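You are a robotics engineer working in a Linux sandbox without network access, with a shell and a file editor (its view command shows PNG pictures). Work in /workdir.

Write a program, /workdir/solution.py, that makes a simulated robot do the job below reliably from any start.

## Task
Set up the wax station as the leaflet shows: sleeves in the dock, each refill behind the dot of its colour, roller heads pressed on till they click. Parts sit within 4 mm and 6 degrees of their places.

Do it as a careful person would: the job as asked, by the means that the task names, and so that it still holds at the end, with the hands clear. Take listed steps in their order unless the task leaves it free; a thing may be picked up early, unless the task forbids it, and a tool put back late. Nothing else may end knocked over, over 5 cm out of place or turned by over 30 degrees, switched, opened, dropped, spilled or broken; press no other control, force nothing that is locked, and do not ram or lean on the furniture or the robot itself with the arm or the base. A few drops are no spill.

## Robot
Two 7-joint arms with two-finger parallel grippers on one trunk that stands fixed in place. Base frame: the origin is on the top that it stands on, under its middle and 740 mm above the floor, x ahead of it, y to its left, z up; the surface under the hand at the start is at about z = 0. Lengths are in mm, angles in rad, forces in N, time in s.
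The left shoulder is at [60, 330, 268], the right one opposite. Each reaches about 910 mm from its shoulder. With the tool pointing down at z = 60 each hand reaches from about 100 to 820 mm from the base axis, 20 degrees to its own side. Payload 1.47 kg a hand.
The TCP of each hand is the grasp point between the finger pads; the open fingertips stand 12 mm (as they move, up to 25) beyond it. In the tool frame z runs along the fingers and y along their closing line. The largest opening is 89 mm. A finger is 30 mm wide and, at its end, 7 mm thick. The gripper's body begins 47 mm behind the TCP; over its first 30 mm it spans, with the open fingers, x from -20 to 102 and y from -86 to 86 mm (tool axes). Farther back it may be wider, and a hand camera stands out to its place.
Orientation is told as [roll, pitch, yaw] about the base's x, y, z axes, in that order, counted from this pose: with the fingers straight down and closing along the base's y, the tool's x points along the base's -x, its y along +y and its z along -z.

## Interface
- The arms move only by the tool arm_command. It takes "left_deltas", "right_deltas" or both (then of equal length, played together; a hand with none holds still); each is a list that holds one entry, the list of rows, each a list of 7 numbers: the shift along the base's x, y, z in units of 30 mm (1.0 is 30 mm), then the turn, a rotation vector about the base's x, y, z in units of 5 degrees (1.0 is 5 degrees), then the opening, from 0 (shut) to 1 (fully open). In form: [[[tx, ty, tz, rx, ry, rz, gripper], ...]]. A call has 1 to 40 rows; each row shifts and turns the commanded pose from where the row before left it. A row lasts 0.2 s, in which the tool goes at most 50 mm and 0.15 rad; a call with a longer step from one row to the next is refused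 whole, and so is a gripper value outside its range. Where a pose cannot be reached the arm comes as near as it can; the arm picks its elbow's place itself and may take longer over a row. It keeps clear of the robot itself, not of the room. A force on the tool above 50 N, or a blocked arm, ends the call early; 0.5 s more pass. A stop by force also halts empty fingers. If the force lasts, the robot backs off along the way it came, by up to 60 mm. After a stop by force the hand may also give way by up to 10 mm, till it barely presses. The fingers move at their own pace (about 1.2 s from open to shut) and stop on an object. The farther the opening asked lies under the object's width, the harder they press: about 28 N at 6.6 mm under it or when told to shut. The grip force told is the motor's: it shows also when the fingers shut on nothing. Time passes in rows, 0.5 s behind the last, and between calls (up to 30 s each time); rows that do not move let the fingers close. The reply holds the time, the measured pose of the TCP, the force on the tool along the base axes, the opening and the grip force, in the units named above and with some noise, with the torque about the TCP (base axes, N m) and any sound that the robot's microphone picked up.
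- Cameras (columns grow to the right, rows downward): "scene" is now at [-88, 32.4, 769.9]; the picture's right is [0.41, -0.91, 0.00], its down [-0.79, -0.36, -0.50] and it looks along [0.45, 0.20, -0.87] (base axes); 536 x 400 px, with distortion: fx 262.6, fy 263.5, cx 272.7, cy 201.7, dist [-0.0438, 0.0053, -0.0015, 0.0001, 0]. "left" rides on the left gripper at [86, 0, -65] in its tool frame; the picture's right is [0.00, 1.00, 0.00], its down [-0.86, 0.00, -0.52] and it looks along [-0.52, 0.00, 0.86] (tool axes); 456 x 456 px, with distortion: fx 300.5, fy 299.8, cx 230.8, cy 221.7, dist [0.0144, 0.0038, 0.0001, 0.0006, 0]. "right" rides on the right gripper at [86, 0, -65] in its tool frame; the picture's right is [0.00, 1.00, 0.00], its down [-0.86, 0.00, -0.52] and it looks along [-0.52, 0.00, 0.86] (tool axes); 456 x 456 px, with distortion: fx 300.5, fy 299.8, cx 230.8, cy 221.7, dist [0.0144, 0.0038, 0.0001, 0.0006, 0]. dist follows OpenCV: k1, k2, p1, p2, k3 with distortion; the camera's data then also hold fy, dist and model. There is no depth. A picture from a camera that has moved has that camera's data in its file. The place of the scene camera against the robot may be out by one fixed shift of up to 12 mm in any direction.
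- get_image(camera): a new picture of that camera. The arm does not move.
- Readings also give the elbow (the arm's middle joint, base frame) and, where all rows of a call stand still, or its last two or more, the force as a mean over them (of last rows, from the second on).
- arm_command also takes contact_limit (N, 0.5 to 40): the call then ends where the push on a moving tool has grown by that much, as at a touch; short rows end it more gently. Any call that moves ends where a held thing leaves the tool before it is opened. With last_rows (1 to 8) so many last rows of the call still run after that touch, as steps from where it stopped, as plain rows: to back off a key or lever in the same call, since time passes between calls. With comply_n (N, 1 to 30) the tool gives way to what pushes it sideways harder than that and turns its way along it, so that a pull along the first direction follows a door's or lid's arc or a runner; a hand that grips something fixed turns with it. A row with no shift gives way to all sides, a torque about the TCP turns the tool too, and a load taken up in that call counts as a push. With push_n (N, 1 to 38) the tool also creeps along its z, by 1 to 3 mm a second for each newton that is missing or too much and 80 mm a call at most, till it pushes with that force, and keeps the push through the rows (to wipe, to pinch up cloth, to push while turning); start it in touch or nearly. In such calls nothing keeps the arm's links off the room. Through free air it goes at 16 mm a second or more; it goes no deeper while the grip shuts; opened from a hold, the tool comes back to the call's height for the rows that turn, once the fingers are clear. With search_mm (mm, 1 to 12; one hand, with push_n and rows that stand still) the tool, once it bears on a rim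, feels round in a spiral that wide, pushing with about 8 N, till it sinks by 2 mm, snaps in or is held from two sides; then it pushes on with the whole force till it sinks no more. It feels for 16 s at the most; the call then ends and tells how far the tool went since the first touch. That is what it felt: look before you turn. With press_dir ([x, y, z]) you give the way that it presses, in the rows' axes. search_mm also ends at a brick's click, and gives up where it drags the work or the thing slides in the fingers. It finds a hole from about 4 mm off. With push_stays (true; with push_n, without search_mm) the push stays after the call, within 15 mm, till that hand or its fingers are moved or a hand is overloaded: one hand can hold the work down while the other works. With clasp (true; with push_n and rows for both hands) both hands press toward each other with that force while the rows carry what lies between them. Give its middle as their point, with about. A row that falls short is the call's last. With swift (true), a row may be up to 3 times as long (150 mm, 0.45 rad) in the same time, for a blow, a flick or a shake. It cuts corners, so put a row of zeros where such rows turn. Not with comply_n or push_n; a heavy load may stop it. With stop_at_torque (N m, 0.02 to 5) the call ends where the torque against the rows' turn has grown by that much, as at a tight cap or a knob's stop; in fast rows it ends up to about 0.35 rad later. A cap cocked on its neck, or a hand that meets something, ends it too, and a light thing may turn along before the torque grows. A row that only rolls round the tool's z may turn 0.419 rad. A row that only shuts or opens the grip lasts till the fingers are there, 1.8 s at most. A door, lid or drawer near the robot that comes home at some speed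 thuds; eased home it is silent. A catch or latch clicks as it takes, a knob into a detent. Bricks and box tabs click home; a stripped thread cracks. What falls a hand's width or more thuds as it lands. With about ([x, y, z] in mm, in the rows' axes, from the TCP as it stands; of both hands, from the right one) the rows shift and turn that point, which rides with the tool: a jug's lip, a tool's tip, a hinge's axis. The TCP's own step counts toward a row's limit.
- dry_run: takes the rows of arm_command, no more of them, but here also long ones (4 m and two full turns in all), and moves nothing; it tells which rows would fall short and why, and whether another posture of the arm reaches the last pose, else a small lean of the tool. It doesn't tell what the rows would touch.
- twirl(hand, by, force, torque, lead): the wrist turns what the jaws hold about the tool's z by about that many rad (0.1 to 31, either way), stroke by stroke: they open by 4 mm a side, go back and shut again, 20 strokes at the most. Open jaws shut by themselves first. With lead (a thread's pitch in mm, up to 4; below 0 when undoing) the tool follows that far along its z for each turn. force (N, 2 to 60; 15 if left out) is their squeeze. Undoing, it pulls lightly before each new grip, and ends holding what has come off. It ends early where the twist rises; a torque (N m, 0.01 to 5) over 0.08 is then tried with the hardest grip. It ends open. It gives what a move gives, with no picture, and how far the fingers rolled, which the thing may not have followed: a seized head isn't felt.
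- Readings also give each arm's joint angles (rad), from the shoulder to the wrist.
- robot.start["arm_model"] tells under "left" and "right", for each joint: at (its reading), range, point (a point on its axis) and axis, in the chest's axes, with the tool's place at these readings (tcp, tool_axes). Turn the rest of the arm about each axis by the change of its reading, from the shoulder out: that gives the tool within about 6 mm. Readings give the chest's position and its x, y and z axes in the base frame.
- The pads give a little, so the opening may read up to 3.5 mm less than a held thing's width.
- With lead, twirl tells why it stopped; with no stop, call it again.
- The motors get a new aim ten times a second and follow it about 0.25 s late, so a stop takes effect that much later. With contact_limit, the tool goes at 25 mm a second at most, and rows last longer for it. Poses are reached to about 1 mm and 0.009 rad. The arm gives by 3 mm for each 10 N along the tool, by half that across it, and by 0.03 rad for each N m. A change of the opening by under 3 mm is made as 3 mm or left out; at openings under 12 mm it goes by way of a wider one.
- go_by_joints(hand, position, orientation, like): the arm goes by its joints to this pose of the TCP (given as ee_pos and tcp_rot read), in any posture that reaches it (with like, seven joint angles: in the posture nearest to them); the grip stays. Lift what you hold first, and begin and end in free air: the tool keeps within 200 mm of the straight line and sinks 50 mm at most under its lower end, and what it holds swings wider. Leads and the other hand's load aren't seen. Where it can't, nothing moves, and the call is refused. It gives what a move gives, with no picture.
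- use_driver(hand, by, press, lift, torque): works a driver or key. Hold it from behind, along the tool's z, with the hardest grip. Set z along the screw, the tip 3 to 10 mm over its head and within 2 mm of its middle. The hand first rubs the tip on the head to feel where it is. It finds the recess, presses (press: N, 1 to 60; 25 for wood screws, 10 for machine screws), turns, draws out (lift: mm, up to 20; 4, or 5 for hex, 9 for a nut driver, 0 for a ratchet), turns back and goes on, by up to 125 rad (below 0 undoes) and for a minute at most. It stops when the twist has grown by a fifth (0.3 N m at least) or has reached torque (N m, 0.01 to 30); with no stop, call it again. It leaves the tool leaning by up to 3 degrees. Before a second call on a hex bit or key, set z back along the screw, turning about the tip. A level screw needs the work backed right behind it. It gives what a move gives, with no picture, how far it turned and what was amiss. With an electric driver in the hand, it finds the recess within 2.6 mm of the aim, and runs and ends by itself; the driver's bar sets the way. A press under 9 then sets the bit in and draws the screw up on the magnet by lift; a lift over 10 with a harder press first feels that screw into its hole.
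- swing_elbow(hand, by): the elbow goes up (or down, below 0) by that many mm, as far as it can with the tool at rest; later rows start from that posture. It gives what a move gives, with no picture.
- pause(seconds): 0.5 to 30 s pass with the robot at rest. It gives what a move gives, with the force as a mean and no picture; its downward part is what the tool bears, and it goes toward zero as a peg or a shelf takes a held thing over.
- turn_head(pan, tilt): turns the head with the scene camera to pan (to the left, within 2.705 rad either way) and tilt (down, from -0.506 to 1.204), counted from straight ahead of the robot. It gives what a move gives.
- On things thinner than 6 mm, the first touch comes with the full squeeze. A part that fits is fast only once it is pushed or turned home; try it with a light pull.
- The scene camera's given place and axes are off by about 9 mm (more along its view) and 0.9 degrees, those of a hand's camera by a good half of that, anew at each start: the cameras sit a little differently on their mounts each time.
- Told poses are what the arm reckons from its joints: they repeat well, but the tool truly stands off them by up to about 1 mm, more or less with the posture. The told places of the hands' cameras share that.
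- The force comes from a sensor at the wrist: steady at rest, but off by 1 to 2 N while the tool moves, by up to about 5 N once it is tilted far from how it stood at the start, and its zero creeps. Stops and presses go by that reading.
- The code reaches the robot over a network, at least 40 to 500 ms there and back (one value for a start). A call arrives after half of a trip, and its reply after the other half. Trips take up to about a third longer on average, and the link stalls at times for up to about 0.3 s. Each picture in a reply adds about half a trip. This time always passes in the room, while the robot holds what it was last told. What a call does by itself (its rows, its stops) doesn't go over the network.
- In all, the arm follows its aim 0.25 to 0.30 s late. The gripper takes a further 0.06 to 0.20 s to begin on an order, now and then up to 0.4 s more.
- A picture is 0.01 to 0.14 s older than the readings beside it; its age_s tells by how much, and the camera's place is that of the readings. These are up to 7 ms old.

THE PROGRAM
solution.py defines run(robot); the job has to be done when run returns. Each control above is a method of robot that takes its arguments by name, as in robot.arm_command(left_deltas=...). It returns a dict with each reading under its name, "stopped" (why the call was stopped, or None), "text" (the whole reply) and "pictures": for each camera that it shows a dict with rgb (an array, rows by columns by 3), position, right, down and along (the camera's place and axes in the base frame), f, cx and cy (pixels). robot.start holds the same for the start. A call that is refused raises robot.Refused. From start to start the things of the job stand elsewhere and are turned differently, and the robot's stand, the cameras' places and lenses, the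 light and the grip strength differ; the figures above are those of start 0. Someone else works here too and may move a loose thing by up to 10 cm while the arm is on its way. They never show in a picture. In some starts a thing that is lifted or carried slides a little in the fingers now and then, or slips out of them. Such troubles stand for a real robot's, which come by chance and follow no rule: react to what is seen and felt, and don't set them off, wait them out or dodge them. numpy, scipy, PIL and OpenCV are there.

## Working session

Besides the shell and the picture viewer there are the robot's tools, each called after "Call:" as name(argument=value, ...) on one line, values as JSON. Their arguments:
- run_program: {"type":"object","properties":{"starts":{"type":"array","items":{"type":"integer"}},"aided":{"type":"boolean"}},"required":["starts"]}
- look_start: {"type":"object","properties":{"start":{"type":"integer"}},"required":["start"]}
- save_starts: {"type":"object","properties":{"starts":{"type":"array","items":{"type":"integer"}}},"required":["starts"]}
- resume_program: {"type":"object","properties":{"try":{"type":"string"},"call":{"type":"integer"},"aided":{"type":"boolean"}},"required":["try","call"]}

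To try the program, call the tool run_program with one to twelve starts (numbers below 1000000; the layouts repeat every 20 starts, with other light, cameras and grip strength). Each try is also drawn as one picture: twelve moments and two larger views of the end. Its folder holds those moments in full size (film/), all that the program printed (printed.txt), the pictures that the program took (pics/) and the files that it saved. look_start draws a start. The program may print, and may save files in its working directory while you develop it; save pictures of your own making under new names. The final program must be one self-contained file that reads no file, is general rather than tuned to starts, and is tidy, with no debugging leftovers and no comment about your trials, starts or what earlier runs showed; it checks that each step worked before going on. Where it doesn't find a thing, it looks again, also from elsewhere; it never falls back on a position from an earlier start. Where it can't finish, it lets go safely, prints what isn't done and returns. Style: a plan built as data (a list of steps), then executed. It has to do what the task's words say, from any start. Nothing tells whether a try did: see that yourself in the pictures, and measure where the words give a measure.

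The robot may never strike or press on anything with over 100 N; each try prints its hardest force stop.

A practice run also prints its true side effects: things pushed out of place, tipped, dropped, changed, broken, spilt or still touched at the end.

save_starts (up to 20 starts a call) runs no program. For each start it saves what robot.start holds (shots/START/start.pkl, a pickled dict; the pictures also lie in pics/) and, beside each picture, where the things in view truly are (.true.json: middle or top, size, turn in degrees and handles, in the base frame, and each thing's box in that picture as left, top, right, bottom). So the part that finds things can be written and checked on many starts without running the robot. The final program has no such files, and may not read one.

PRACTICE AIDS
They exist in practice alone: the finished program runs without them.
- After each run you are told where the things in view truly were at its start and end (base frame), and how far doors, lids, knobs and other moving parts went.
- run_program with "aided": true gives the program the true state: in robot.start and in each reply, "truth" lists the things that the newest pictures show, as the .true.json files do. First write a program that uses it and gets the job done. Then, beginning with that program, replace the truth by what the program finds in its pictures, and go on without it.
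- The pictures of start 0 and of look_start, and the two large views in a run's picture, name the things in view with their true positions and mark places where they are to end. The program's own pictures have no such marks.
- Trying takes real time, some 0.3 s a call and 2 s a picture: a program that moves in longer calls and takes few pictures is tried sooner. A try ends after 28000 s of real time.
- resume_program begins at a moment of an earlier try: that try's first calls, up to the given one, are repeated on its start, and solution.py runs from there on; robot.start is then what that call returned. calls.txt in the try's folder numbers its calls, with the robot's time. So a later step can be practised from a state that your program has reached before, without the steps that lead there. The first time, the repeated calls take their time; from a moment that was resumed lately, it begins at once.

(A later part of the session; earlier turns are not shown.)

```bash
cd /workdir && cat src/g_grasp.py
```

```text
# ---------------------------------------------------------------- choosing grasps

WRIST_RANGE = 135 * DEG
# Places between the robot and the dock at which a part may be set down, if they are free.
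SPARE_SPOTS = sorted(itertools.product((190, 220, 160, 130), range(-150, 151, 50)), key=lambda s: abs(s[1]))


@dataclass
class Grasp:
    hold: np.ndarray           # the part's pose in the tool's frame
    width: float               # of the part between the fingers
    cost: float = 0.0
    opening: float = 0.0       # of the fingers on their way in and out
    rest: np.ndarray = None    # how the part is turned when it is set down on the table

    def tool(self, pose):
        return pose @ inverse(self.hold)

    def clears(self, pose, floor):
        """Whether the hand comes from above, and stays over a floor, with the part at this pose."""
        tool = self.tool(pose)
        return (tool[2, 2] < -0.45 and abs(tool[2, 1]) < 0.5
                and apply(tool, hand_points(self.width))[:, 2].min() > floor + 2)


def top_grasps(part):
    """The grasps with which a part can be put into its seat."""
    length, width, height = part.shape.size
    for quarter, (rank, depth), aside in itertools.product(
            range(4), enumerate(HANDLING[part.kind].depths), (0, 6, -6, 12, -12)):
        across = length if quarter % 2 else width
        tool = tool_pose(UP * (height - depth + fingertip(across)), quarter * 90 * DEG)
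        yield Grasp(inverse(tool @ frame((aside, 0, 0))), across, rank + 6 * (quarter % 2) + abs(aside))


def slanted_grasps(kind):
    """Grasps round a part's middle, the hand at any angle to its upright axis."""
    length, width, height = SHAPES[kind].size
    middle = UP * height * (0.35 if kind == "head" else 0.66)
    for quarter, slant, past in itertools.product(range(4), range(-180, 180, 5), (12, 8, 4, 0, -4)):
        across = length if quarter % 2 else width
        hold = inverse(backed_off(tool_pose(middle, quarter * 90 * DEG, slant * DEG), fingertip(across) - past))
        if apply(hold, SHAPES[kind].corners)[:, 2].min() > fingertip(across) - 48:
            yield Grasp(hold, across, -past / 2)


@functools.cache
def turning_grasps(kind, upright):
    """The grasps from which the hand, by pitching, can set a part down upright, or else lying."""
    shape, handling, grasps = SHAPES[kind], HANDLING[kind], []
    ups = [UP] if upright else [turn[2, :3] * [s, s, 1] for turn in handling.fallen for s in (1, -1)]
    tools = {pitch: tool_pose((0, 0, 0), 0, pitch * DEG) for pitch in range(-55, 56, 5)}
    for grasp in slanted_grasps(kind):
        ways = []
        for pitch, tool in tools.items():
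            miss = np.arccos((ups @ (tool @ grasp.hold)[2, :3]).max().clip(-1, 1)) / DEG
            if miss < (handling.steady if upright else 3):
                ways.append(replace(grasp, cost=grasp.cost + miss / 5 + abs(pitch - 10) / 15,
                                    rest=shape.resting(tool @ grasp.hold)))
        grasps += sorted((way for way in ways if way.clears(way.rest, 0)), key=lambda way: way.cost)[:1]
    return grasps


class Planner:
    """Chooses grasps, and places to set parts down, for which the hand has room."""

    def __init__(self, scene):
        self.scene, self.arm = scene, scene.arm

    def room(self, part, pose, grasp):
        """The fingers' best clearance on their way in, and the opening that gives it."""
        tool, floor = grasp.tool(pose), apply(pose, part.shape.corners)[:, 2].min()
        best = -np.inf, 0
        if abs(self.arm.wrist_turn(tool)) < WRIST_RANGE and grasp.clears(pose, max(floor, 0)):
            for play in (8, 6, 4, 2.5):
                opening = round(grasp.width + 2 * play)
                if play > best[0]:
                    points = np.vstack([apply(backed_off(tool, way), hand_points(opening)) for way in (0, 45)])
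                    free = min(t.distance(points, above=floor + 4) for t in self.scene.others(part))
                    best = max(best, (min(play, free), opening))
        return best

    def usable(self, part, pose, grasps):
        """Those of the grasps that have room with the part at this pose, the best first."""
        def cost(grasp):
            tool = grasp.tool(pose)
            return grasp.cost + 8 * (1 + tool[2, 2]) + abs(self.arm.mirror * self.arm.wrist_turn(tool) + 0.5)

        found = []
        for grasp in sorted((grasp for grasp in grasps if grasp.clears(pose, 0)), key=cost):
            while found and found[0].cost <= cost(grasp):
                yield found.pop(0)
            room, opening = self.room(part, pose, grasp)
            if room > 1:
                found.append(replace(grasp, cost=cost(grasp) + 20 * (1 / room - 1 / 8), opening=opening))
                found.sort(key=lambda grasp: grasp.cost)
        yield from found

    def for_seat(self, part, seat):
        """The best grasp, the half turn (or none) in the seat, and the opening to let go with."""
        for grasp in self.usable(part, part.pose, top_grasps(part)):
            ends = [(end.cost, turn, end.opening) for turn in (0, np.pi)
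                    for end in self.usable(part, seat @ frame(yaw=turn), [grasp])]
            if ends:
                return grasp, frame(yaw=min(ends)[1]), min(ends)[2]
        return None

    def reached(self, part, pose, grasps):
        """The usable grasps that are in the arm's reach, the best first, leaving out near likes."""
        tried = []
        for grasp in self.usable(part, pose, grasps):
            if all(np.trace(grasp.hold[:3, :3].T @ other[:3, :3]) < 1 + 2 * np.cos(8 * DEG) for other in tried):
                tried.append(grasp.hold)
                if self.arm.reaches(grasp.tool(pose)):
                    yield grasp

    def places_for(self, part, grasp):
        """Poses on free table in which the hand has room to set down a part that is so held."""
        for x, y in SPARE_SPOTS:
            poses = [frame((x, y, 0), yaw * DEG) @ grasp.rest for yaw in range(0, 360, 30)]
            for pose in sorted(poses, key=lambda pose: abs(self.arm.wrist_turn(grasp.tool(pose)))):
                body = apply(pose, part.shape.solids[0].samples())
                if (all(t.distance(body) > 30 for t in self.scene.others(part))
                        and self.room(part, pose, grasp)[0] >= 8 and self.arm.reaches(grasp.tool(pose))):
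                    yield pose

    def to_stand_up(self, part):
        """A grasp and a place that stand a part up, or else lay it where that can be done."""
        raising = turning_grasps(part.kind, upright=True)
        for grasps in (raising, turning_grasps(part.kind, upright=False)):
            for grasp in itertools.islice(self.reached(part, part.pose, grasps), 3):
                for pose in itertools.islice(self.places_for(part, grasp), 24):
                    if grasps is raising or any(self.reached(part, pose, raising)):
                        return grasp, pose
        return None
```

```bash
cd /workdir && cat src/h_work.py
```

```text
# ---------------------------------------------------------------- the work

TRIES = 8
RIM_OFFSETS = sorted(itertools.product((0, 1.8, -1.8, 3.6, -3.6), (0, 1.9, -1.9)), key=norm)[:11]
HARDEST_PRESS = 41


@dataclass
class Step:
    """Put a part of this kind into, or onto, what stands in this bay."""
    kind: str
    bay: int
    after: "Step" = None    # the step that brings the thing that takes the part
    part: Thing = None      # the part, once it is seen to sit there

    def __str__(self):
        return f"{self.kind} in bay {self.bay + 1}"


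class Worker:
    def __init__(self, robot):
        self.left, self.right = Arm(robot, "left"), Arm(robot, "right")
        self.scene = Scene(self.left)
        self.troubles = (Setback, robot.Refused)
        self.surveyed = False

    @property
    def arm(self):
        return self.scene.arm

    @property
    def planner(self):
        return Planner(self.scene)

    def do(self, step):
        """Does one step; tells what stood in the way if it can't be done."""
        if step.after and not step.after.part:
            return f"there is no {step.after}"
        for _ in range(TRIES):
            try:
                if not self.surveyed:
                    self.clear_hands()
                    self.scene.survey()
                    self.surveyed = True
                return self.attempt(step)
            except self.troubles as trouble:
                reason, self.surveyed = str(trouble), False
                note("SETBACK", step, reason)  # DEV
        return reason

    def attempt(self, step):
        note("STEP", step)  # DEV
        scene = self.scene
        if not scene.parts:
            raise Setback("the dock was not found")
        parts = [p for p in scene.parts if p.kind == step.kind and not p.seated
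                 and (p.kind != "refill" or p.tint == scene.dots[step.bay])]
        lost = [part for part in parts if part.pose is None]
        if lost and self.confirm(lost[0], step, clicked=False):
            return
        part = self.easiest([part for part in parts if part.pose is not None], step)
        half_turn, opening = self.fetch(part, step)
        clicked = self.insert(step, half_turn)
        self.release(opening)
        if not self.confirm(part, step, clicked):
            raise Setback(f"the {part.kind} does not sit in its place")

    def seat(self, step):
        """The pose of the step's part once it is home."""
        lift = UP * HANDLING[step.kind].seat
        if step.after:
            return step.after.part.pose @ frame(lift)
        return self.scene.dock.pose @ frame(lift + [BAY_X[step.bay], BAY_Y, 0])

    def easiest(self, parts, step):
        """The part to take: one that is in the seat's way, or else the one with the best grasp."""
        def cost(part):
            if norm((part.middle - self.seat(step)[:3, 3])[:2]) < 60:
                return -np.inf
            way = self.planner.for_seat(part, self.seat(step))
            return way[0].cost if way else np.inf

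        if not parts:
            raise Setback(f"the {step.kind} was not found")
        return min(parts, key=cost)

    def fetch(self, part, step):
        """Takes a part by its top, after standing it up on free table if that is needed."""
        for _ in range(4):
            views = self.scene.inspect(part)
            way = self.planner.for_seat(part, self.seat(step))
            if way and self.arm.reaches(way[0].tool(part.pose)):
                self.take(part, way[0], views)
                return way[1:]
            if not self.stand_up(part, views) and not self.hand_over(part):
                raise Setback(f"neither hand can get at the {part.kind}")
        raise Setback(f"the {part.kind} does not stay upright")

    def stand_up(self, part, views):
        """Moves a part to free table, upright if it can; tells whether there was a way to."""
        way = self.planner.to_stand_up(part)
        if way:
            note("  STANDUP", self.arm.side, part.kind, part.pose, tool_angles(way[0].tool(part.pose)) / DEG, way[1], tool_angles(way[0].tool(way[1])) / DEG)  # DEV
            self.take(part, way[0], views)
            self.set_down(way[1])
        return bool(way)

    def hand_over(self, part):
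        """Lets the right arm bring a part that the left one can't get at; tells whether it could."""
        self.left.park()
        self.scene.arm = self.right
        if not self.right.camera.calibrated:
            self.scene.calibrate([])
        done = self.stand_up(part, self.scene.inspect(part))
        self.clear_hands()
        return done

    def take(self, part, grasp, views):
        """Looks once more from just before the part, grips it, checks the hold and lifts it."""
        arm, scene = self.arm, self.scene
        arm.opening = grasp.opening
        last_look = scene.look(backed_off(grasp.tool(part.pose), 48))
        note("  hover", part.kind, *scene.measure(part, [last_look], (2, 2, 2, 0, 0, 2)))  # DEV
        if scene.measure(part, [last_look], (2, 2, 2, 0, 0, 2))[1] < STILL_THERE:
            raise Setback(f"the {part.kind} is no longer where it was")
        tilt = 0 if part.upright else 3
        part.pose = scene.measure(part, views + [last_look], (3, 3, 3, tilt, tilt, 3))[0]
        tool = grasp.tool(part.pose)
        note("  grasp", part.kind, part.pose, grasp.width, grasp.opening, grasp.cost, grasp.hold[:3, 3])  # DEV
        arm.move_exactly(backed_off(tool, 38))
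        if arm.feel(tool, 6) > 3:
            raise Setback(f"the fingers met something at the {part.kind}")
        arm.grip(0)
        arm.hold = shifted(grasp.hold, (inverse(arm.tool) @ tool)[:3, 3] * [1, 0, 1])
        seen, score = fit([scene.picture()], part.shape, arm.tool @ arm.hold, (4, 0.5, 0.5, 0, 0, 0.5),
                          axes=arm.tool[:3, :3])
        off = (inverse(arm.tool) @ seen - arm.hold)[0, 3]
        note("  gripped", part.kind, arm.gap, off, score)  # DEV
        if abs(arm.gap - grasp.width) > 3.5 or abs(off) > 4 or score < 0.25:
            arm.grip(grasp.opening)
            raise Setback(f"the fingers did not get the {part.kind} right")
        arm.held, arm.width = part, arm.gap
        arm.move(raised_to(arm.tool, max(CRUISE, arm.at[2] + 30)), pace=15)

    def insert(self, step, half_turn):
        """Measures the seat and lowers the held part in, trying beside it if it meets the rim.
        A head is pressed on; tells whether that clicked."""
        arm, scene, entry = self.arm, self.scene, HANDLING[step.kind].entry
        base = step.after.part if step.after else scene.dock

        def over_seat(height, aside=(0, 0)):
            tool = self.seat(step) @ half_turn @ inverse(arm.hold) @ frame((*aside, 0))
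            return shifted(tool, UP * height)

        def way_left():
            return arm.at[2] - over_seat(0)[2, 3]

        for offset in RIM_OFFSETS:
            view = scene.look(raised_to(over_seat(0, (-55, 0)), scene.safe_height()))
            pose, score = scene.measure(base, [view], (4, 4, 0, 0, 0, 2), reach=5)
            note("  base", base.kind, pose, score, (pose - base.pose)[:2, 3])  # DEV
            if score < FOUND:
                scene.survey()
                continue
            base.pose = pose
            scene.travel(over_seat(entry + 22))
            scene.measure_slide()
            arm.move_exactly(over_seat(entry + 9, offset))
            arm.feel(over_seat(-8, offset), 10, pace=2 if step.kind == "head" else 5)
            note("  INSERT", step, offset, "left", way_left(), arm.read("wrist_force"))  # DEV
            if step.kind != "head" and way_left() > 0.7 * entry:
                arm.play([arm.row()] * 2, push_n=10, search_mm=5)
                arm.feel(shifted(arm.tool, -UP * (way_left() + 8)), 10)
                note("  SEARCHED", way_left(), arm.read("wrist_force"))  # DEV
            if step.kind == "head" and way_left() < entry - 0.5:
                if self.press():
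                    return True
                scene.measure_slide()
            if way_left() < 0.7 * entry:
                return False
            arm.move(over_seat(entry + 22, offset), pace=10)
        raise Setback(f"the {step.kind} does not go in")

    def press(self):
        """Pushes straight down, harder and harder, and eases off; tells whether it clicked."""
        arm, line = self.arm, self.arm.at
        for _ in range(25):
            if arm.clicked or arm.push > HARDEST_PRESS or arm.at[2] < line[2] - 11:
                break
            if not arm.play([arm.row(at_height(line - arm.at, -2))]):
                break
        clicked = arm.clicked
        note("  PRESS", clicked, arm.at - line, arm.read("wrist_force"))  # DEV
        for _ in range(8):
            if arm.push > 5:
                arm.play([arm.row(at_height(line - arm.at, min(0.4 * arm.push, 7)))])
        return clicked

    def release(self, opening):
        """Opens the fingers and draws them out along their length."""
        self.arm.held = None
        self.arm.grip(opening)
        self.arm.move(backed_off(self.arm.tool, 50), pace=15)

    def confirm(self, part, step, clicked):
        """Looks whether the part sits in its seat. A head that has not clicked is pressed again,
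        with the fingertips on its roller."""
        arm, scene, seat = self.arm, self.scene, self.seat(step)
        part.pose = scene.find_at(part, seat)
        if part.pose is not None and part.kind == "head" and not clicked:
            note("  FINGERTIPS")  # DEV
            arm.grip(0)
            touch = tool_pose(part.top + UP * fingertip(0), scene.dock.heading + np.pi)
            scene.travel(backed_off(touch, 20))
            arm.move_exactly(backed_off(touch, 10))
            arm.feel(backed_off(touch, -8), 6, pace=2)
            self.press()
            part.pose = scene.find_at(part, seat)
        if part.pose is None or abs(part.pose[2, 3] - seat[2, 3]) > 2.8:
            return False
        part.pose, part.seated, step.part = raised_to(part.pose, seat[2, 3]), True, part
        return True

    def set_down(self, place):
        """Lowers the held part till it touches the table, and lets go."""
        arm = self.arm
        tool = place @ inverse(arm.hold)
        self.scene.travel(shifted(tool, UP * 25))
        arm.feel(shifted(tool, -UP * 5), 4, pace=2)
        self.release(arm.width + 16)

    def clear_hands(self):
        """Sets down what is still held, and takes both hands away from the things."""
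        arm = self.arm
        if arm.held:
            grasp = Grasp(arm.hold, round(arm.width), rest=arm.held.shape.resting(arm.held.pose))
            self.set_down(next(self.planner.places_for(arm.held, grasp), raised_to(arm.held.pose, 0)))
        elif arm.at[2] < CRUISE - 5:
            self.release(max(arm.opening, arm.gap + 4))
        self.right.park()
        self.scene.arm = self.left
        self.left.move(raised_to(self.left.tool, 330))

    def withdraw(self):
        try:
            self.clear_hands()
            self.left.park()
        except self.troubles as trouble:
            print(f"Not done: taking the hands away, because {trouble}.")


def make_plan():
    """The leaflet's order: all sleeves, then all refills, then all heads."""
    sleeves = [Step("sleeve", bay) for bay in range(len(BAY_X))]
    refills = [Step("refill", step.bay, after=step) for step in sleeves]
    heads = [Step("head", step.bay, after=step) for step in refills]
    return sleeves + refills + heads


def run(robot):
    robot = Spy(robot)  # DEV
    worker = Worker(robot)
    robot.worker = worker  # DEV
    for step in make_plan():
        reason = worker.do(step)
        if reason:
            print(f"Not done: {step}, because {reason}.")
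    worker.withdraw()
```

```bash
cd /workdir && cat src/e_arm.py
```

```text
# ---------------------------------------------------------------- moving

CRUISE = 215    # from this height of the TCP on, the empty hand clears all the things


class Setback(Exception):
    """Something was not as expected; the step starts over with a fresh look."""


class Arm:
    def __init__(self, robot, side):
        self.robot, self.side, self.reply = robot, side, robot.start
        self.mirror = 1 if side == "left" else -1
        self.shoulder = np.array([60, 330 * self.mirror, 268])
        self.wrist_zero = self.bearing(self.tool) - self.mirror * self.read("joint angles")[6]
        self.camera = Camera()
        self.aim = self.coordinates(self.tool)    # where the motors are believed to aim
        self.opening = OPEN
        self.held = None                          # the thing in the fingers
        self.hold = np.eye(4)                     # its pose in the tool's frame
        self.width = 0.0                          # the gap of the fingers on it

    def read(self, name):
        return np.array(self.reply[f"{self.side}_{name}"], float)

    @property
    def at(self):
        return self.read("ee_pos")

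    @property
    def tool(self):
        return frame(self.at, *self.read("tcp_rot")[::-1]) @ TOOL_DOWN

    @property
    def gap(self):
        return float(self.read("finger_gap"))

    @property
    def push(self):
        return self.read("wrist_force")[2]

    @property
    def clicked(self):
        heard = [line for line in self.reply["text"].splitlines() if "heard" in line]
        return any("snap" in line or "click" in line for line in heard)

    def bearing(self, tool):
        return tool_angles(tool)[0] - heading(tool[:3, 3] - self.shoulder)

    def wrist_turn(self, tool):
        """How far the wrist is turned from the middle of its range in this pose."""
        return wrap(self.bearing(tool) - self.wrist_zero)

    def coordinates(self, tool):
        """Place, yaw, pitch and roll, the yaw counted so that the wrist stays in its range."""
        yaw = heading(tool[:3, 3] - self.shoulder) + self.wrist_zero + self.wrist_turn(tool)
        return np.r_[tool[:3, 3], yaw, tool_angles(tool)[1:]]

    def row(self, shift=(0, 0, 0), turn=(0, 0, 0)):
        return np.r_[np.divide(shift, 30), np.divide(turn, 5 * DEG), self.opening / OPEN].tolist()

    def rows(self, goals, pace, swing=0.13):
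        """The rows that lead through the poses, each of at most pace mm and swing rad."""
        rows, stops = [], [self.aim] + [self.coordinates(goal) for goal in goals]
        for start, end in zip(stops, stops[1:]):
            count = 1 + int(max(norm((end - start)[:3]) / pace, norm((end - start)[3:]) / swing))
            path = [frame(p[:3], *p[3:]) for p in np.linspace(start, end, count + 1)]
            for a, b in zip(path, path[1:]):
                turn = Rotation.from_matrix(b[:3, :3] @ a[:3, :3].T).as_rotvec()
                rows.append(self.row((b - a)[:3, 3], turn))
        return rows

    def reaches(self, tool):
        """Whether the arm could come to this pose from above, along the fingers."""
        before = backed_off(tool, 48)
        rows = self.rows([raised_to(self.tool, 280), raised_to(before, 280), before, tool], 100, 0.3)
        return "fall short" not in self.robot.dry_run(**{f"{self.side}_deltas": [rows]})["text"]

    def play(self, rows, **options):
        """Runs the rows; tells whether they ran to their end."""
        for first in range(0, len(rows), 40):
            deltas = {f"{self.side}_deltas": [rows[first:first + 40]]}
            self.reply = self.robot.arm_command(**deltas, **options)
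            self.aim = self.coordinates(self.tool)
            trace(self, rows, options)  # DEV
            if self.held:
                self.held.pose = self.tool @ self.hold
                if "left the tool" in self.reply["text"] or self.gap < self.width - 4:
                    self.held = None
                    raise Setback("it slipped out of the fingers")
            if self.reply["stopped"]:
                return False
        return True

    def move(self, *goals, pace=40.0):
        """Moves through free air."""
        if not self.play(self.rows(goals, pace) + [self.row()]):
            raise Setback("the arm was stopped on its way")
        miss = self.aim - self.coordinates(goals[-1])
        if norm(miss[:3]) < 2:    # that little is mostly play in the joints
            self.aim -= 0.6 * miss

    def move_exactly(self, goal, pace=10.0):
        for _ in range(3):
            self.move(goal, pace=pace)
            if norm((self.at - goal[:3, 3])[:2]) < 0.8:
                break
        if norm(self.at - goal[:3, 3]) > 3:
            raise Setback("the arm does not reach there")

    def feel(self, goal, limit, pace=5.0):
        """Moves slowly till a touch of that many N; tells how far the goal is still away."""
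        self.play(self.rows([goal], pace), contact_limit=limit)
        return norm(goal[:3, 3] - self.at)

    def grip(self, opening):
        self.opening = min(opening, OPEN)
        self.play([self.row()])

    def travel(self, goal, height=CRUISE):
        """Goes up to a safe height, across, and down to the pose."""
        self.move(*[raised_to(pose, height) for pose in (self.tool, goal) if pose[2, 3] < height - 3], goal)

    def park(self):
        self.travel(tool_pose((260, 560 * self.mirror, 340), 120 * self.mirror * DEG), height=340)


def viewpoint(target, distance, yaw, pitch):
    """The tool's pose for a look at a point past the fingers, at least from that distance."""
    tool = tool_pose(target, yaw, pitch)
    sight, camera = tool[:3, :3] @ CLEAR_SIGHT, tool[:3, :3] @ CAMERA
    distance = max(distance, (target[2] - camera[2] - CRUISE) / sight[2])
    return shifted(tool, -distance * sight - camera)
```

```bash
cd /workdir && cat src/f_scene.py
```

```text
# ---------------------------------------------------------------- knowing where things are

WORK_AREA = ((0, -520), (720, 800))
# Rows of looks across the table: the x looked at, the distance, the hand's yaw and pitch (degrees).
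SWEEPS = ((310, 430, 90, 25), (200, 380, 70, 15), (430, 420, 110, 15))
SWEEP_Y = (-250, -60, 130, 320, 510)
# Looks at the dock for a camera's mount: the point looked at (x, y from the dock), distance, yaw, pitch.
MOUNT_LOOKS = ((-20, 0, 260, 160, 0), (-20, 0, 260, 110, 28), (-110, -20, 250, 90, 0), (0, 70, 250, 90, 0),
               (0, -50, 320, 90, 0), (-20, 0, 250, 55, -10), (-20, 0, 300, 15, 20), (-20, 0, 250, 5, 0))
FOUND, STILL_THERE = 0.45, 0.4    # the shares of agreeing edges from which a thing counts as such


class Scene:
    """The things on the table, as the arm's hand camera finds them."""

    def __init__(self, arm):
        self.arm = arm           # the arm at work
        self.dock = Thing("dock")
        self.furniture = [Thing("rack"), Thing("board"), Thing("leaflet")]
        self.parts = []
        self.dots = []           # the tint of each bay's dot, counted from white
        self.close_looks = []    # pictures of a place where a part turned out not to be

    @property
    def loose(self):
        return [part for part in self.parts if not part.seated and part is not self.arm.held]

    def others(self, thing=None):
        return [t for t in [self.dock] + self.furniture + self.parts
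                if t.pose is not None and t is not thing and t is not self.arm.held]

    def picture(self, past_held=True):
        arm = self.arm
        in_front = [(solid, arm.tool) for solid in finger_solids(round(arm.gap))]
        if arm.held and past_held:
            in_front += [(solid, shifted(arm.held.pose, -UP * slide))
                         for solid in arm.held.shape.solids for slide in (0, 10)]
        return View(arm.robot.get_image(camera=arm.side)["pictures"][arm.side], arm.camera, in_front)

    def safe_height(self, *tools):
        """The TCP's height at which the hand, turned like these, and what it holds clear the parts."""
        arm = self.arm
        hang = [tool[2, 3] - apply(tool, hand_points(0))[:, 2].min() for tool in (arm.tool, *tools)]
        if arm.held:
            hang.append(norm(arm.held.corners - arm.at).max() + 5)
        tallest = max([DOCK_TOP] + [t.top[2] for t in self.others() if t in self.parts])
        return max(CRUISE, tallest + 22 + max(hang))

    def travel(self, goal):
        """Takes the hand there over all the things; feels its way down while a part is lost."""
        arm, height = self.arm, self.safe_height(goal)
        if goal[2, 3] > height - 10 or all(part.pose is not None for part in self.parts):
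            arm.travel(goal, height)
        else:
            arm.travel(raised_to(goal, height), height)
            if arm.feel(goal, 6) > 5:
                raise Setback("something is in the way")

    def look(self, tool):
        self.travel(tool)
        return self.picture()

    def measure(self, thing, views, play=(5, 5, 0, 0, 0, 5), reach=6.0, guess=None):
        """Fits a thing to the pictures, starting where it is believed to be: pose and score."""
        guess = thing.pose if guess is None else guess
        near = [t for t in self.others(thing) if t.distance(guess[None, :3, 3], above=10) < 150]
        return fit(views, thing.shape, guess, play, near, reach)

    def colour_match(self, thing, pose, views):
        """From 0 to 1: how well the best of the pictures shows the thing's colour at a pose."""
        roller = thing.kind == "head" and pose[2, 2] > -0.7
        solid, wanted = thing.shape.solids[int(roller)], BEIGE if roller else thing.tint
        middle = apply(pose, (solid.low + solid.high) / 2)
        points = edge_pieces(Shape(thing.shape.size, [solid]), pose, middle + UP * 1e5).mean(1)
        points += (middle - points) * [1, 1, 0] * (0.1 if thing.kind == "sleeve" else 0.5)
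        strength, best = norm(np.array(wanted)), 0.0
        for view in views:
            tints = view.tints(points, self.others(thing))
            if len(tints) > len(points) / 3:
                tint = np.median(tints, 0) - view.camera.white
                if strength > 0.3:
                    tint *= min(1, strength / (norm(tint) + 1e-6))
                best = max(best, np.exp(-(norm(tint - wanted) / max(0.17, 0.5 * strength)) ** 3))
        return best

    def survey(self):
        """Finds the dock and all that is loose; looks from more places while a thing is missing."""
        views, self.close_looks = self.close_looks, []
        if not self.arm.held:
            self.arm.opening = OPEN
        for x, distance, yaw, pitch in SWEEPS:
            for y in sorted(SWEEP_Y, reverse=bool(self.arm.at[1] > 130)):
                views.append(self.look(viewpoint((x, y, 0), distance, yaw * DEG, pitch * DEG)))
            for thing in self.loose + self.furniture:
                thing.pose = None
            if not self.find_dock(views):
                continue
            for thing in self.furniture:
                thing.pose = self.find_large(thing, views, self.others())
            if any(self.find_parts(self.loose, views, supports) for supports in ((4,), (18, 32, 46))):
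                return

    def find_large(self, thing, views, known):
        wide = thing.kind == "leaflet"
        fits = [fit(views, thing.shape, guess @ frame(yaw=turn), (20, 20, 0, 0, 0, 6), known,
                    reach=20 if wide else 8)
                for guess in TopMap(views, WORK_AREA, known, 4).candidates(thing.shape, frame(), 8 if wide else 3)
                for turn in (0, np.pi)]
        pose, score = max(fits, key=lambda found: found[1])
        note("large", thing.kind, pose, [round(f[1], 2) for f in fits])  # DEV
        return pose if score > 0.27 else None

    def find_dock(self, views):
        """Tells whether the dock's place is known. The first time, its dots tell what parts to seek."""
        dock = self.dock
        if self.parts and self.measure(dock, views, (1, 1, 0, 0, 0, 1), reach=3)[1] > STILL_THERE:
            return True
        pose = self.find_large(dock, views, [])
        if pose is None:
            return False
        for part in self.parts:
            if part.seated:
                part.pose = pose @ inverse(dock.pose) @ part.pose
        dock.pose = pose
        if not self.parts:
            views = self.calibrate(views)
            for x in BAY_X if self.arm.camera.calibrated else ():
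                seen = self.tints_on_dock(views, x) - self.arm.camera.white
                self.dots.append(tuple(np.median(seen[norm(seen) >= np.median(norm(seen))], 0)))
                self.parts += [Thing("sleeve", WHITE), Thing("refill", self.dots[-1]), Thing("head", WHITE)]
            note("dots", np.array(self.dots).ravel())  # DEV
        return bool(self.parts)

    def tints_on_dock(self, views, *places):
        """The tints seen at these places along the row of dots."""
        points = apply(self.dock.pose, np.vstack([ring(6, 6, 3, DOCK_TOP, (x, DOT_Y)) for x in places]))
        return np.vstack([view.tints(points, self.others(self.dock)) for view in views])

    def calibrate(self, views):
        """Looks at the dock from all round to learn the camera's mount and its white; gives the
        pictures."""
        arm = self.arm
        views = views + [self.look(viewpoint(self.dock.top + [x, y * arm.mirror, 0], distance,
                                             yaw * arm.mirror * DEG, pitch * DEG))
                         for x, y, distance, yaw, pitch in MOUNT_LOOKS]
        arm.camera.calibrated = all(self.adjust_mount(views, reach) for reach in (16, 8, 4))
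        if arm.camera.calibrated:
            arm.camera.white = np.median(self.tints_on_dock(views, -39, 39), 0)
        return views

    def adjust_mount(self, views, reach):
        """Adjusts the mount and the dock's pose till the dots agree in all the pictures."""
        dock, others, sightings = self.dock, self.others(self.dock), []
        for view in views:
            pose, score = fit([view], dock.shape, dock.pose, (reach, reach, reach / 2, 0, 0, 3), others, reach)
            for spot in [(x, DOT_Y, DOCK_TOP) for x in BAY_X if score > FOUND]:
                dot, sure = fit([view], SHAPES["dot"], pose @ frame(spot), (2, 2, 0, 0, 0, 0), reach=3)
                if sure > 0.7 and view.sees(apply(dot, ring(18, 18)), others).all():
                    sightings.append((view, spot, view.project(dot[:3, 3])))

        def misses(q):
            self.arm.camera.mount[:] = frame(q[:3], *q[3:6] * DEG)
            pose = dock.pose @ frame((q[6], q[7], 0), q[8] * DEG)
            errors = [view.project(apply(pose, spot)) - pixel for view, spot, pixel in sightings]
            return np.r_[np.ravel(errors), q / 30]

        best = least_squares(misses, np.zeros(9), loss="soft_l1", f_scale=0.3, x_scale="jac").x
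        note("calib", len(sightings), np.sqrt(np.mean(misses(best) ** 2)), best)  # DEV
        if np.median(np.abs(misses(best))) > 1 or len(sightings) < 8:
            self.arm.camera.mount[:] = np.eye(4)
            return False
        dock.pose = dock.pose @ frame((best[6], best[7], 0), best[8] * DEG)
        return True

    def appraise(self, part, guess, views):
        """Fits a part near a guess: how well it agrees in edges, colour and room, and the pose."""
        shape, others = part.shape, self.others(part)
        body = apply(guess, shape.solids[0].samples())
        if any(t.distance(body) < -6 for t in others if (part.kind, t.kind) != ("refill", "rack")):
            return 0.0, guess
        middle = body.mean(0, keepdims=True)
        views = sorted((v for v in views if v.sees(middle)[0]), key=lambda v: norm(v.eye - middle[0]))[:4]
        if not views:
            return 0.0, guess
        tilt = 0 if guess[2, 2] > 0.9 else 5
        pose, score = self.measure(part, views, (6, 6, 3, tilt, tilt, 6), guess=guess)
        in_sight = max(view.sees(body, others).mean() for view in views)
        score *= self.colour_match(part, pose, views) * min(1, in_sight / 0.5)
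        return score * (0.9 if tilt else 1), pose

    def find_parts(self, parts, views, supports, area=WORK_AREA):
        """Gives each missing part the best place that is left; tells whether none is missing."""
        missing = [part for part in parts if part.pose is None]
        top_map = TopMap(views, area, [t for t in self.others() if t.kind not in ("rack", "board")], 2)
        offers = []
        rests = [(kind, turn) for kind in HANDLING for turn in (frame(), *HANDLING[kind].fallen)]
        for (kind, turn), support in itertools.product(rests, supports):
            wanted, shape = [part for part in missing if part.kind == kind], SHAPES[kind]
            flips = (0,) if turn[2, 2] > 0.9 else (0, np.pi)
            count = (6 + 2 * len(wanted)) // len(flips)
            for guess in top_map.candidates(shape, shape.resting(turn, support), count) if wanted else ():
                offers += [(*self.appraise(part, nudged(guess, shape, np.r_[0, 0, 0, UP * flip]), views), part)
                           for part in {part.tint: part for part in wanted}.values() for flip in flips]
        while offers := sorted((o for o in offers if o[0] > FOUND), key=lambda offer: offer[0]):
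            before, guess, like = offers.pop()
            part = next((p for p in missing if (p.kind, p.tint) == (like.kind, like.tint)), None)
            if part:
                score, pose = self.appraise(part, guess, views)
                if score < before - 0.05:
                    offers.append((score, pose, part))
                else:
                    part.pose = pose
                    missing.remove(part)
                    note("found", part.kind, pose, score)  # DEV
        return not missing

    def inspect(self, part):
        """Measures a loose part from near by, searching round it if need be; gives the pictures."""
        arm, top, foot = self.arm, part.top, part.corners[:, 2].min()
        arm.opening = OPEN
        slanting = part.heading + np.arange(1, 8, 2) * 45 * DEG
        tools = sorted((viewpoint(top, 190, yaw, 15 * DEG) for yaw in slanting),
                       key=lambda tool: abs(arm.wrist_turn(tool)))
        views = [self.look(viewpoint(top, 190, tool_angles(tools[1])[0], -5 * DEG)), self.look(tools[0])]
        score, pose = self.appraise(part, part.pose, views)
        note("  near", part.kind, pose, score)  # DEV
        part.pose = pose if part.upright and score > FOUND + 0.1 else None
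        if not self.find_parts([part], views, {4, max(4, round(foot / 14) * 14)}, (top[:2] - 110, top[:2] + 110)):
            self.close_looks = views
            raise Setback(f"the {part.kind} is not where it was seen")
        self.find_lean(part, views)
        return views

    def find_lean(self, part, views):
        """Takes the part to be leaning if that agrees clearly better with the pictures."""
        pivot = frame(part.top, part.heading)
        guesses = [pivot @ frame(**{axis: lean * DEG}) @ inverse(pivot) @ part.pose
                   for axis in ("pitch", "roll") for lean in range(-25, 26, 5)]
        pose, score = max((self.measure(part, views, (6, 6, 4, 5, 5, 5), guess=guess) for guess in guesses),
                          key=lambda found: found[1])
        note("  lean", part.kind, pose, np.arccos(pose[2, 2]) / DEG, score - self.measure(part, views)[1])  # DEV
        if score > self.measure(part, views)[1] + 0.06:
            part.pose = pose

    def find_at(self, part, seat):
        """The pose of a part in or just over its seat, seen from the front and from above; else None."""
        self.arm.move(raised_to(self.arm.tool, max(self.arm.at[2], CRUISE)))
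        self.arm.opening = OPEN
        for turn in (90, 130):
            over = tool_pose(at_height(seat[:3, 3], CRUISE + 10), self.dock.heading + turn * DEG)
            views = [self.look(over @ frame((back, 0, 0))) for back in (-45, 35)]
            pose, score = max((self.measure(part, views, (3, 3, 3, 0, 0, 3), 4, shifted(seat, UP * lift))
                               for lift in (0, 3, 6, 9)), key=lambda found: found[1])
            note("  CHECK", part.kind, pose, (pose - seat)[:3, 3], score, self.colour_match(part, pose, views))  # DEV
            if score > FOUND and (part.kind != "refill" or self.colour_match(part, pose, views) > 0.3):
                return pose
        return None

    def measure_slide(self):
        """Looks how far the held part has slid up or down between the fingers."""
        arm, part, view = self.arm, self.arm.held, self.picture(past_held=False)
        pose, score = max((fit([view], part.shape, shifted(part.pose, -UP * slide), (0.5, 0.5, 2, 0, 0, 0.5),
                               reach=3, axes=arm.tool[:3, :3]) for slide in range(-12, 19, 3)),
                          key=lambda found: found[1])
        note("  slide", (pose - part.pose)[:3, 3], score, part.kind, raised_to(part.pose, pose[2, 3]))  # DEV
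        if score > STILL_THERE:
            part.pose = raised_to(part.pose, pose[2, 3])
            arm.hold = inverse(arm.tool) @ part.pose
```

```bash
cd /workdir && cat src/c_view.py src/d_search.py
```

```text
# ---------------------------------------------------------------- seeing

def lookup(image, pixels):
    """The image's values at pixel places, 0 outside of it."""
    flat = pixels.reshape(-1, 2).astype(np.float32)
    rows = np.resize(flat, (len(flat) // 1000 + 1, 1000, 2))
    values = cv2.remap(image, rows, None, cv2.INTER_LINEAR).reshape(-1, *image.shape[2:])
    return values[:len(flat)].reshape(pixels.shape[:-1] + image.shape[2:])


class Camera:
    """What has been learnt about a hand camera."""

    def __init__(self):
        self.calibrated = False
        self.mount = np.eye(4)      # the correction to its told pose
        self.white = np.zeros(2)    # the tint that it gives to a white thing


class View:
    """A hand camera's picture. in_front: the fingers and what they hold, as solids with poses."""

    def __init__(self, picture, camera, in_front):
        self.picture, self.camera, self.in_front = picture, camera, in_front
        self.told = frame(picture["position"])
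        self.told[:3, :3] = np.transpose([picture[k] for k in ("right", "down", "along")])
        rgb = cv2.GaussianBlur(np.asarray(picture["rgb"], np.float32), (0, 0), 0.7)
        self.rgb = rgb / max(float(np.percentile(rgb, 90)), 1)
        tone = np.log(self.rgb + 0.2)
        self.tone = tone - 0.5 * tone.mean(2, keepdims=True)

    @property
    def eye(self):
        return (self.told @ self.camera.mount)[:3, 3]

    def project(self, points):
        p = self.picture
        q = apply(inverse(self.told @ self.camera.mount), points)
        depth = np.maximum(q[..., 2], 1)
        x, y = (q[..., 0] / depth).clip(-2, 2), (q[..., 1] / depth).clip(-2, 2)
        k1, k2, p1, p2, k3 = p.get("dist", np.zeros(5))
        r = x * x + y * y
        gain = 1 + r * (k1 + r * (k2 + r * k3))
        u = x * gain + 2 * p1 * x * y + p2 * (r + 2 * x * x)
        v = y * gain + 2 * p2 * x * y + p1 * (r + 2 * y * y)
        return np.stack([p["f"] * u + p["cx"], p.get("fy", p["f"]) * v + p["cy"]], -1)

    def sees(self, points, others=(), margin=2.0):
        """Which points are in the picture and not behind the fingers or the other things."""
        pixels = self.project(points)
        seen = ((pixels > 4) & (pixels < np.array(self.rgb.shape[1::-1]) - 5)).all(-1)
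        bodies = self.in_front + [(s, t.pose) for t in others for s in t.shape.solids]
        for solid, pose in bodies:
            back = inverse(pose)
            seen[seen] = ~solid.hides(apply(back, self.eye), apply(back, points[seen]), margin)
        return seen

    def tints(self, points, others=()):
        """Red over green and yellow over blue, at those of the points that are seen."""
        pixels = self.project(points)
        logs = np.log(lookup(self.rgb, pixels) + 0.03)[self.sees(points, others)]
        return logs @ [[1, 0.5], [-1, 0.5], [0, -1]]


def edge_pieces(shape, pose, eye):
    """The shape's edges as seen from a point, cut into short pieces: their two ends."""
    eye = apply(inverse(pose), eye)
    groups = [(solid.outline(eye), solid) for solid in shape.solids]
    for points, normal in shape.marks:
        if normal @ (eye - points[0]) > 0.2 * norm(eye - points[0]):
            groups.append((np.stack([points, np.roll(points, 1, 0)], 1), shape.solids[0]))
    spacing, pieces = 4 + shape.size[0] / 25, []
    for edges, owner in groups:
        length = norm(edges[:, 1] - edges[:, 0])
        count = np.where(length > 1.5, np.ceil(length / spacing), 0).astype(int)
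        which = np.repeat(np.arange(len(edges)), count)
        place = np.arange(len(which)) - (np.cumsum(count) - count)[which]
        share = ((place[:, None] + [0, 1]) / count[which, None])[..., None]
        cut = edges[which, :1] * (1 - share) + edges[which, 1:] * share
        for solid in shape.solids:
            if solid is not owner:
                cut = cut[~solid.hides(eye, cut.mean(1), -0.1)]
        pieces.append(cut)
    return apply(pose, np.vstack(pieces))


def find_edges(view, shape, pose, others, reach):
    """For each piece of edge: how it shifts (px) with the pose, the offsets (px) and strengths
    of the best picture edges within reach (mm) of it, its weight, and the pixels to a mm."""
    pieces = edge_pieces(shape, pose, view.eye)
    pieces = pieces[view.sees(pieces.mean(1), others)]
    middle, ends = pieces.mean(1), view.project(pieces)
    along = ends[:, 1] - ends[:, 0]
    across = along[:, ::-1] * [1, -1] / (norm(along)[:, None] + 1e-9)
    scale = view.picture["f"] / norm(middle - view.eye)
    span = np.clip(reach * scale, 3, 24)
    steps = np.arange(-1 - span.max(initial=3), 1.1 + span.max(initial=3), 0.5)
    pixels = (ends[:, None, None, 0] + along[:, None, None] * np.linspace(0.1, 0.9, 5)[:, None, None]
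              + across[:, None, None] * steps[:, None])
    profile = lookup(view.tone, pixels.clip(0, np.array(view.rgb.shape[1::-1]) - 1)).mean(1)
    slope = norm(profile[:, 2:] - profile[:, :-2])
    before, here, after = slope[:, :-2], slope[:, 1:-1], slope[:, 2:]
    offset = steps[2:-2] + 0.25 * (before - after) / np.minimum(before - 2 * here + after, -1e-9)
    peak = here * ((here > before) & (here >= after) & (np.abs(offset) < span[:, None]))
    best = np.argsort(-peak, 1)[:, :4]
    peak, offset = np.take_along_axis(peak, best, 1), np.take_along_axis(offset, best, 1)
    strength = peak ** 2 / (peak ** 2 + 0.015 ** 2) * np.sqrt(peak / (peak[:, :1] + 1e-9))
    shift = np.stack([np.sum((view.project(middle + d) - view.project(middle)) * across, 1)
                      for d in np.eye(3) * 0.1], 1) / 0.1
    change = np.hstack([shift, np.cross(middle - apply(pose, UP * shape.size[2] / 2), shift)])
    return change, offset.clip(-99, 99), strength, np.minimum(norm(along) / 6, 1), scale


def nudged(pose, shape, step):
    """The pose shifted, and turned about the thing's middle, by a step of six numbers."""
    middle = apply(pose, UP * shape.size[2] / 2)
    move = frame(middle + step[:3])
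    move[:3, :3] = Rotation.from_rotvec(step[3:]).as_matrix()
    return move @ frame(-middle) @ pose


def fit(views, shape, guess, play, others=(), reach=6.0, axes=np.eye(3)):
    """The pose near the guess that fits the pictures best, and the share of edges that agree.
    play: how far it may shift (mm) along and turn (degrees) about the axes."""
    basis = np.kron(np.diag([1, DEG]), axes) * play
    pose, total = guess, np.zeros(6)
    for wide in (reach, reach / 2, 1.5):
        found = [find_edges(view, shape, pose, others, wide) for view in views]
        change, offset, strength, weight, scale = map(np.concatenate, zip(*found))
        if weight.sum() < 5:
            return guess, 0.0
        change, step = change @ basis, np.zeros(6)
        for share in np.geomspace(0.6, 0.15, 10):
            sigma = np.maximum(share * wide * scale, 0.7)
            miss = offset - (change @ step)[:, None]
            match = strength * np.exp(-0.5 * (miss / sigma[:, None]) ** 2)
            trust = match / (match.sum(1, keepdims=True) + 0.2) * (weight / sigma ** 2)[:, None]
            step = np.linalg.solve(change.T @ (change * trust.sum(1, keepdims=True)) + np.eye(6),
                                   change.T @ (trust * offset).sum(1) - total)
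        total = total + step
        pose = nudged(guess, shape, basis @ total)
    return pose, float(match.max(1) @ weight / weight.sum())




class TopMap:
    """Pictures laid flat on level planes over an area, leaving out the things already known."""
    DIRECTIONS = 12

    def __init__(self, views, area, known, cell):
        self.views, self.known, self.cell, self.levels = views, known, cell, {}
        axes = [np.arange(low, high, cell) for low, high in zip(*area)]
        self.grid = np.stack(np.meshgrid(*axes, [0.0], indexing="ij"), -1)[:, :, 0]

    def edges(self, z):
        """For each direction, a map of how well the edges at this height agree with it."""
        if z not in self.levels:
            total = count = 0
            points = self.grid + UP * z
            for view in self.views:
                flat = lookup(view.tone, view.project(points))
                seen = view.sees(points[1::3, 1::3], self.known).astype(np.float32)
                seen = cv2.resize(seen, flat.shape[1::-1]) > 0.99
                slope = np.gradient(flat, axis=0) + 1j * np.gradient(flat, axis=1)
                total = total + seen * (slope ** 2).sum(2) / (norm(slope) ** 2 + 0.03 ** 2)
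                count = count + seen
            turns = np.exp(-2j * np.pi * np.arange(self.DIRECTIONS) / self.DIRECTIONS)
            maps = [(-total * turn / (count + 0.5)).real.astype(np.float32) for turn in turns]
            self.levels[z] = [cv2.GaussianBlur(m, (0, 0), 0.6) - cv2.blur(m, (15, 15)) / 2 for m in maps]
        return self.levels[z]

    def candidates(self, shape, rest, count):
        """The likeliest poses of a shape that rests in the given way."""
        pieces = edge_pieces(shape, rest, UP * 1e5) if shape.telltale is None else shape.telltale
        middle, along = pieces.mean(1), pieces[:, 1] - pieces[:, 0]
        top = round(middle[:, 2].max())
        levels = top + np.round((middle[:, 2] - top) / 7) * 7
        yaws = np.arange(0, 360, 6 if shape.size[0] < 100 else 3) * DEG
        rows, columns = self.grid.shape[:2]
        half = int(norm(middle[:, :2]).max() / self.cell) + 2
        votes = np.zeros((len(yaws), rows + 2 * half, columns + 2 * half), np.float32)
        for vote, yaw in zip(votes, yaws):
            cells = half - np.round(apply(frame(yaw=yaw), middle)[:, :2] / self.cell).astype(int)
            ways = np.round((heading(along.T) + yaw) / np.pi * self.DIRECTIONS).astype(int)
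            for (i, j), way, z, length in zip(cells, ways % self.DIRECTIONS, levels, norm(along).tolist()):
                vote[i:i + rows, j:j + columns] += length * self.edges(z)[way]
        votes = votes[:, half:-half, half:-half].copy()
        for _ in range(count):
            k, i, j = np.unravel_index(votes.argmax(), votes.shape)
            yield frame(self.grid[i, j], yaws[k]) @ rest
            alike = np.abs(wrap(yaws - yaws[k], np.pi)) < 20 * DEG
            votes[alike, max(i - 4, 0):i + 5, max(j - 4, 0):j + 5] = -np.inf
```

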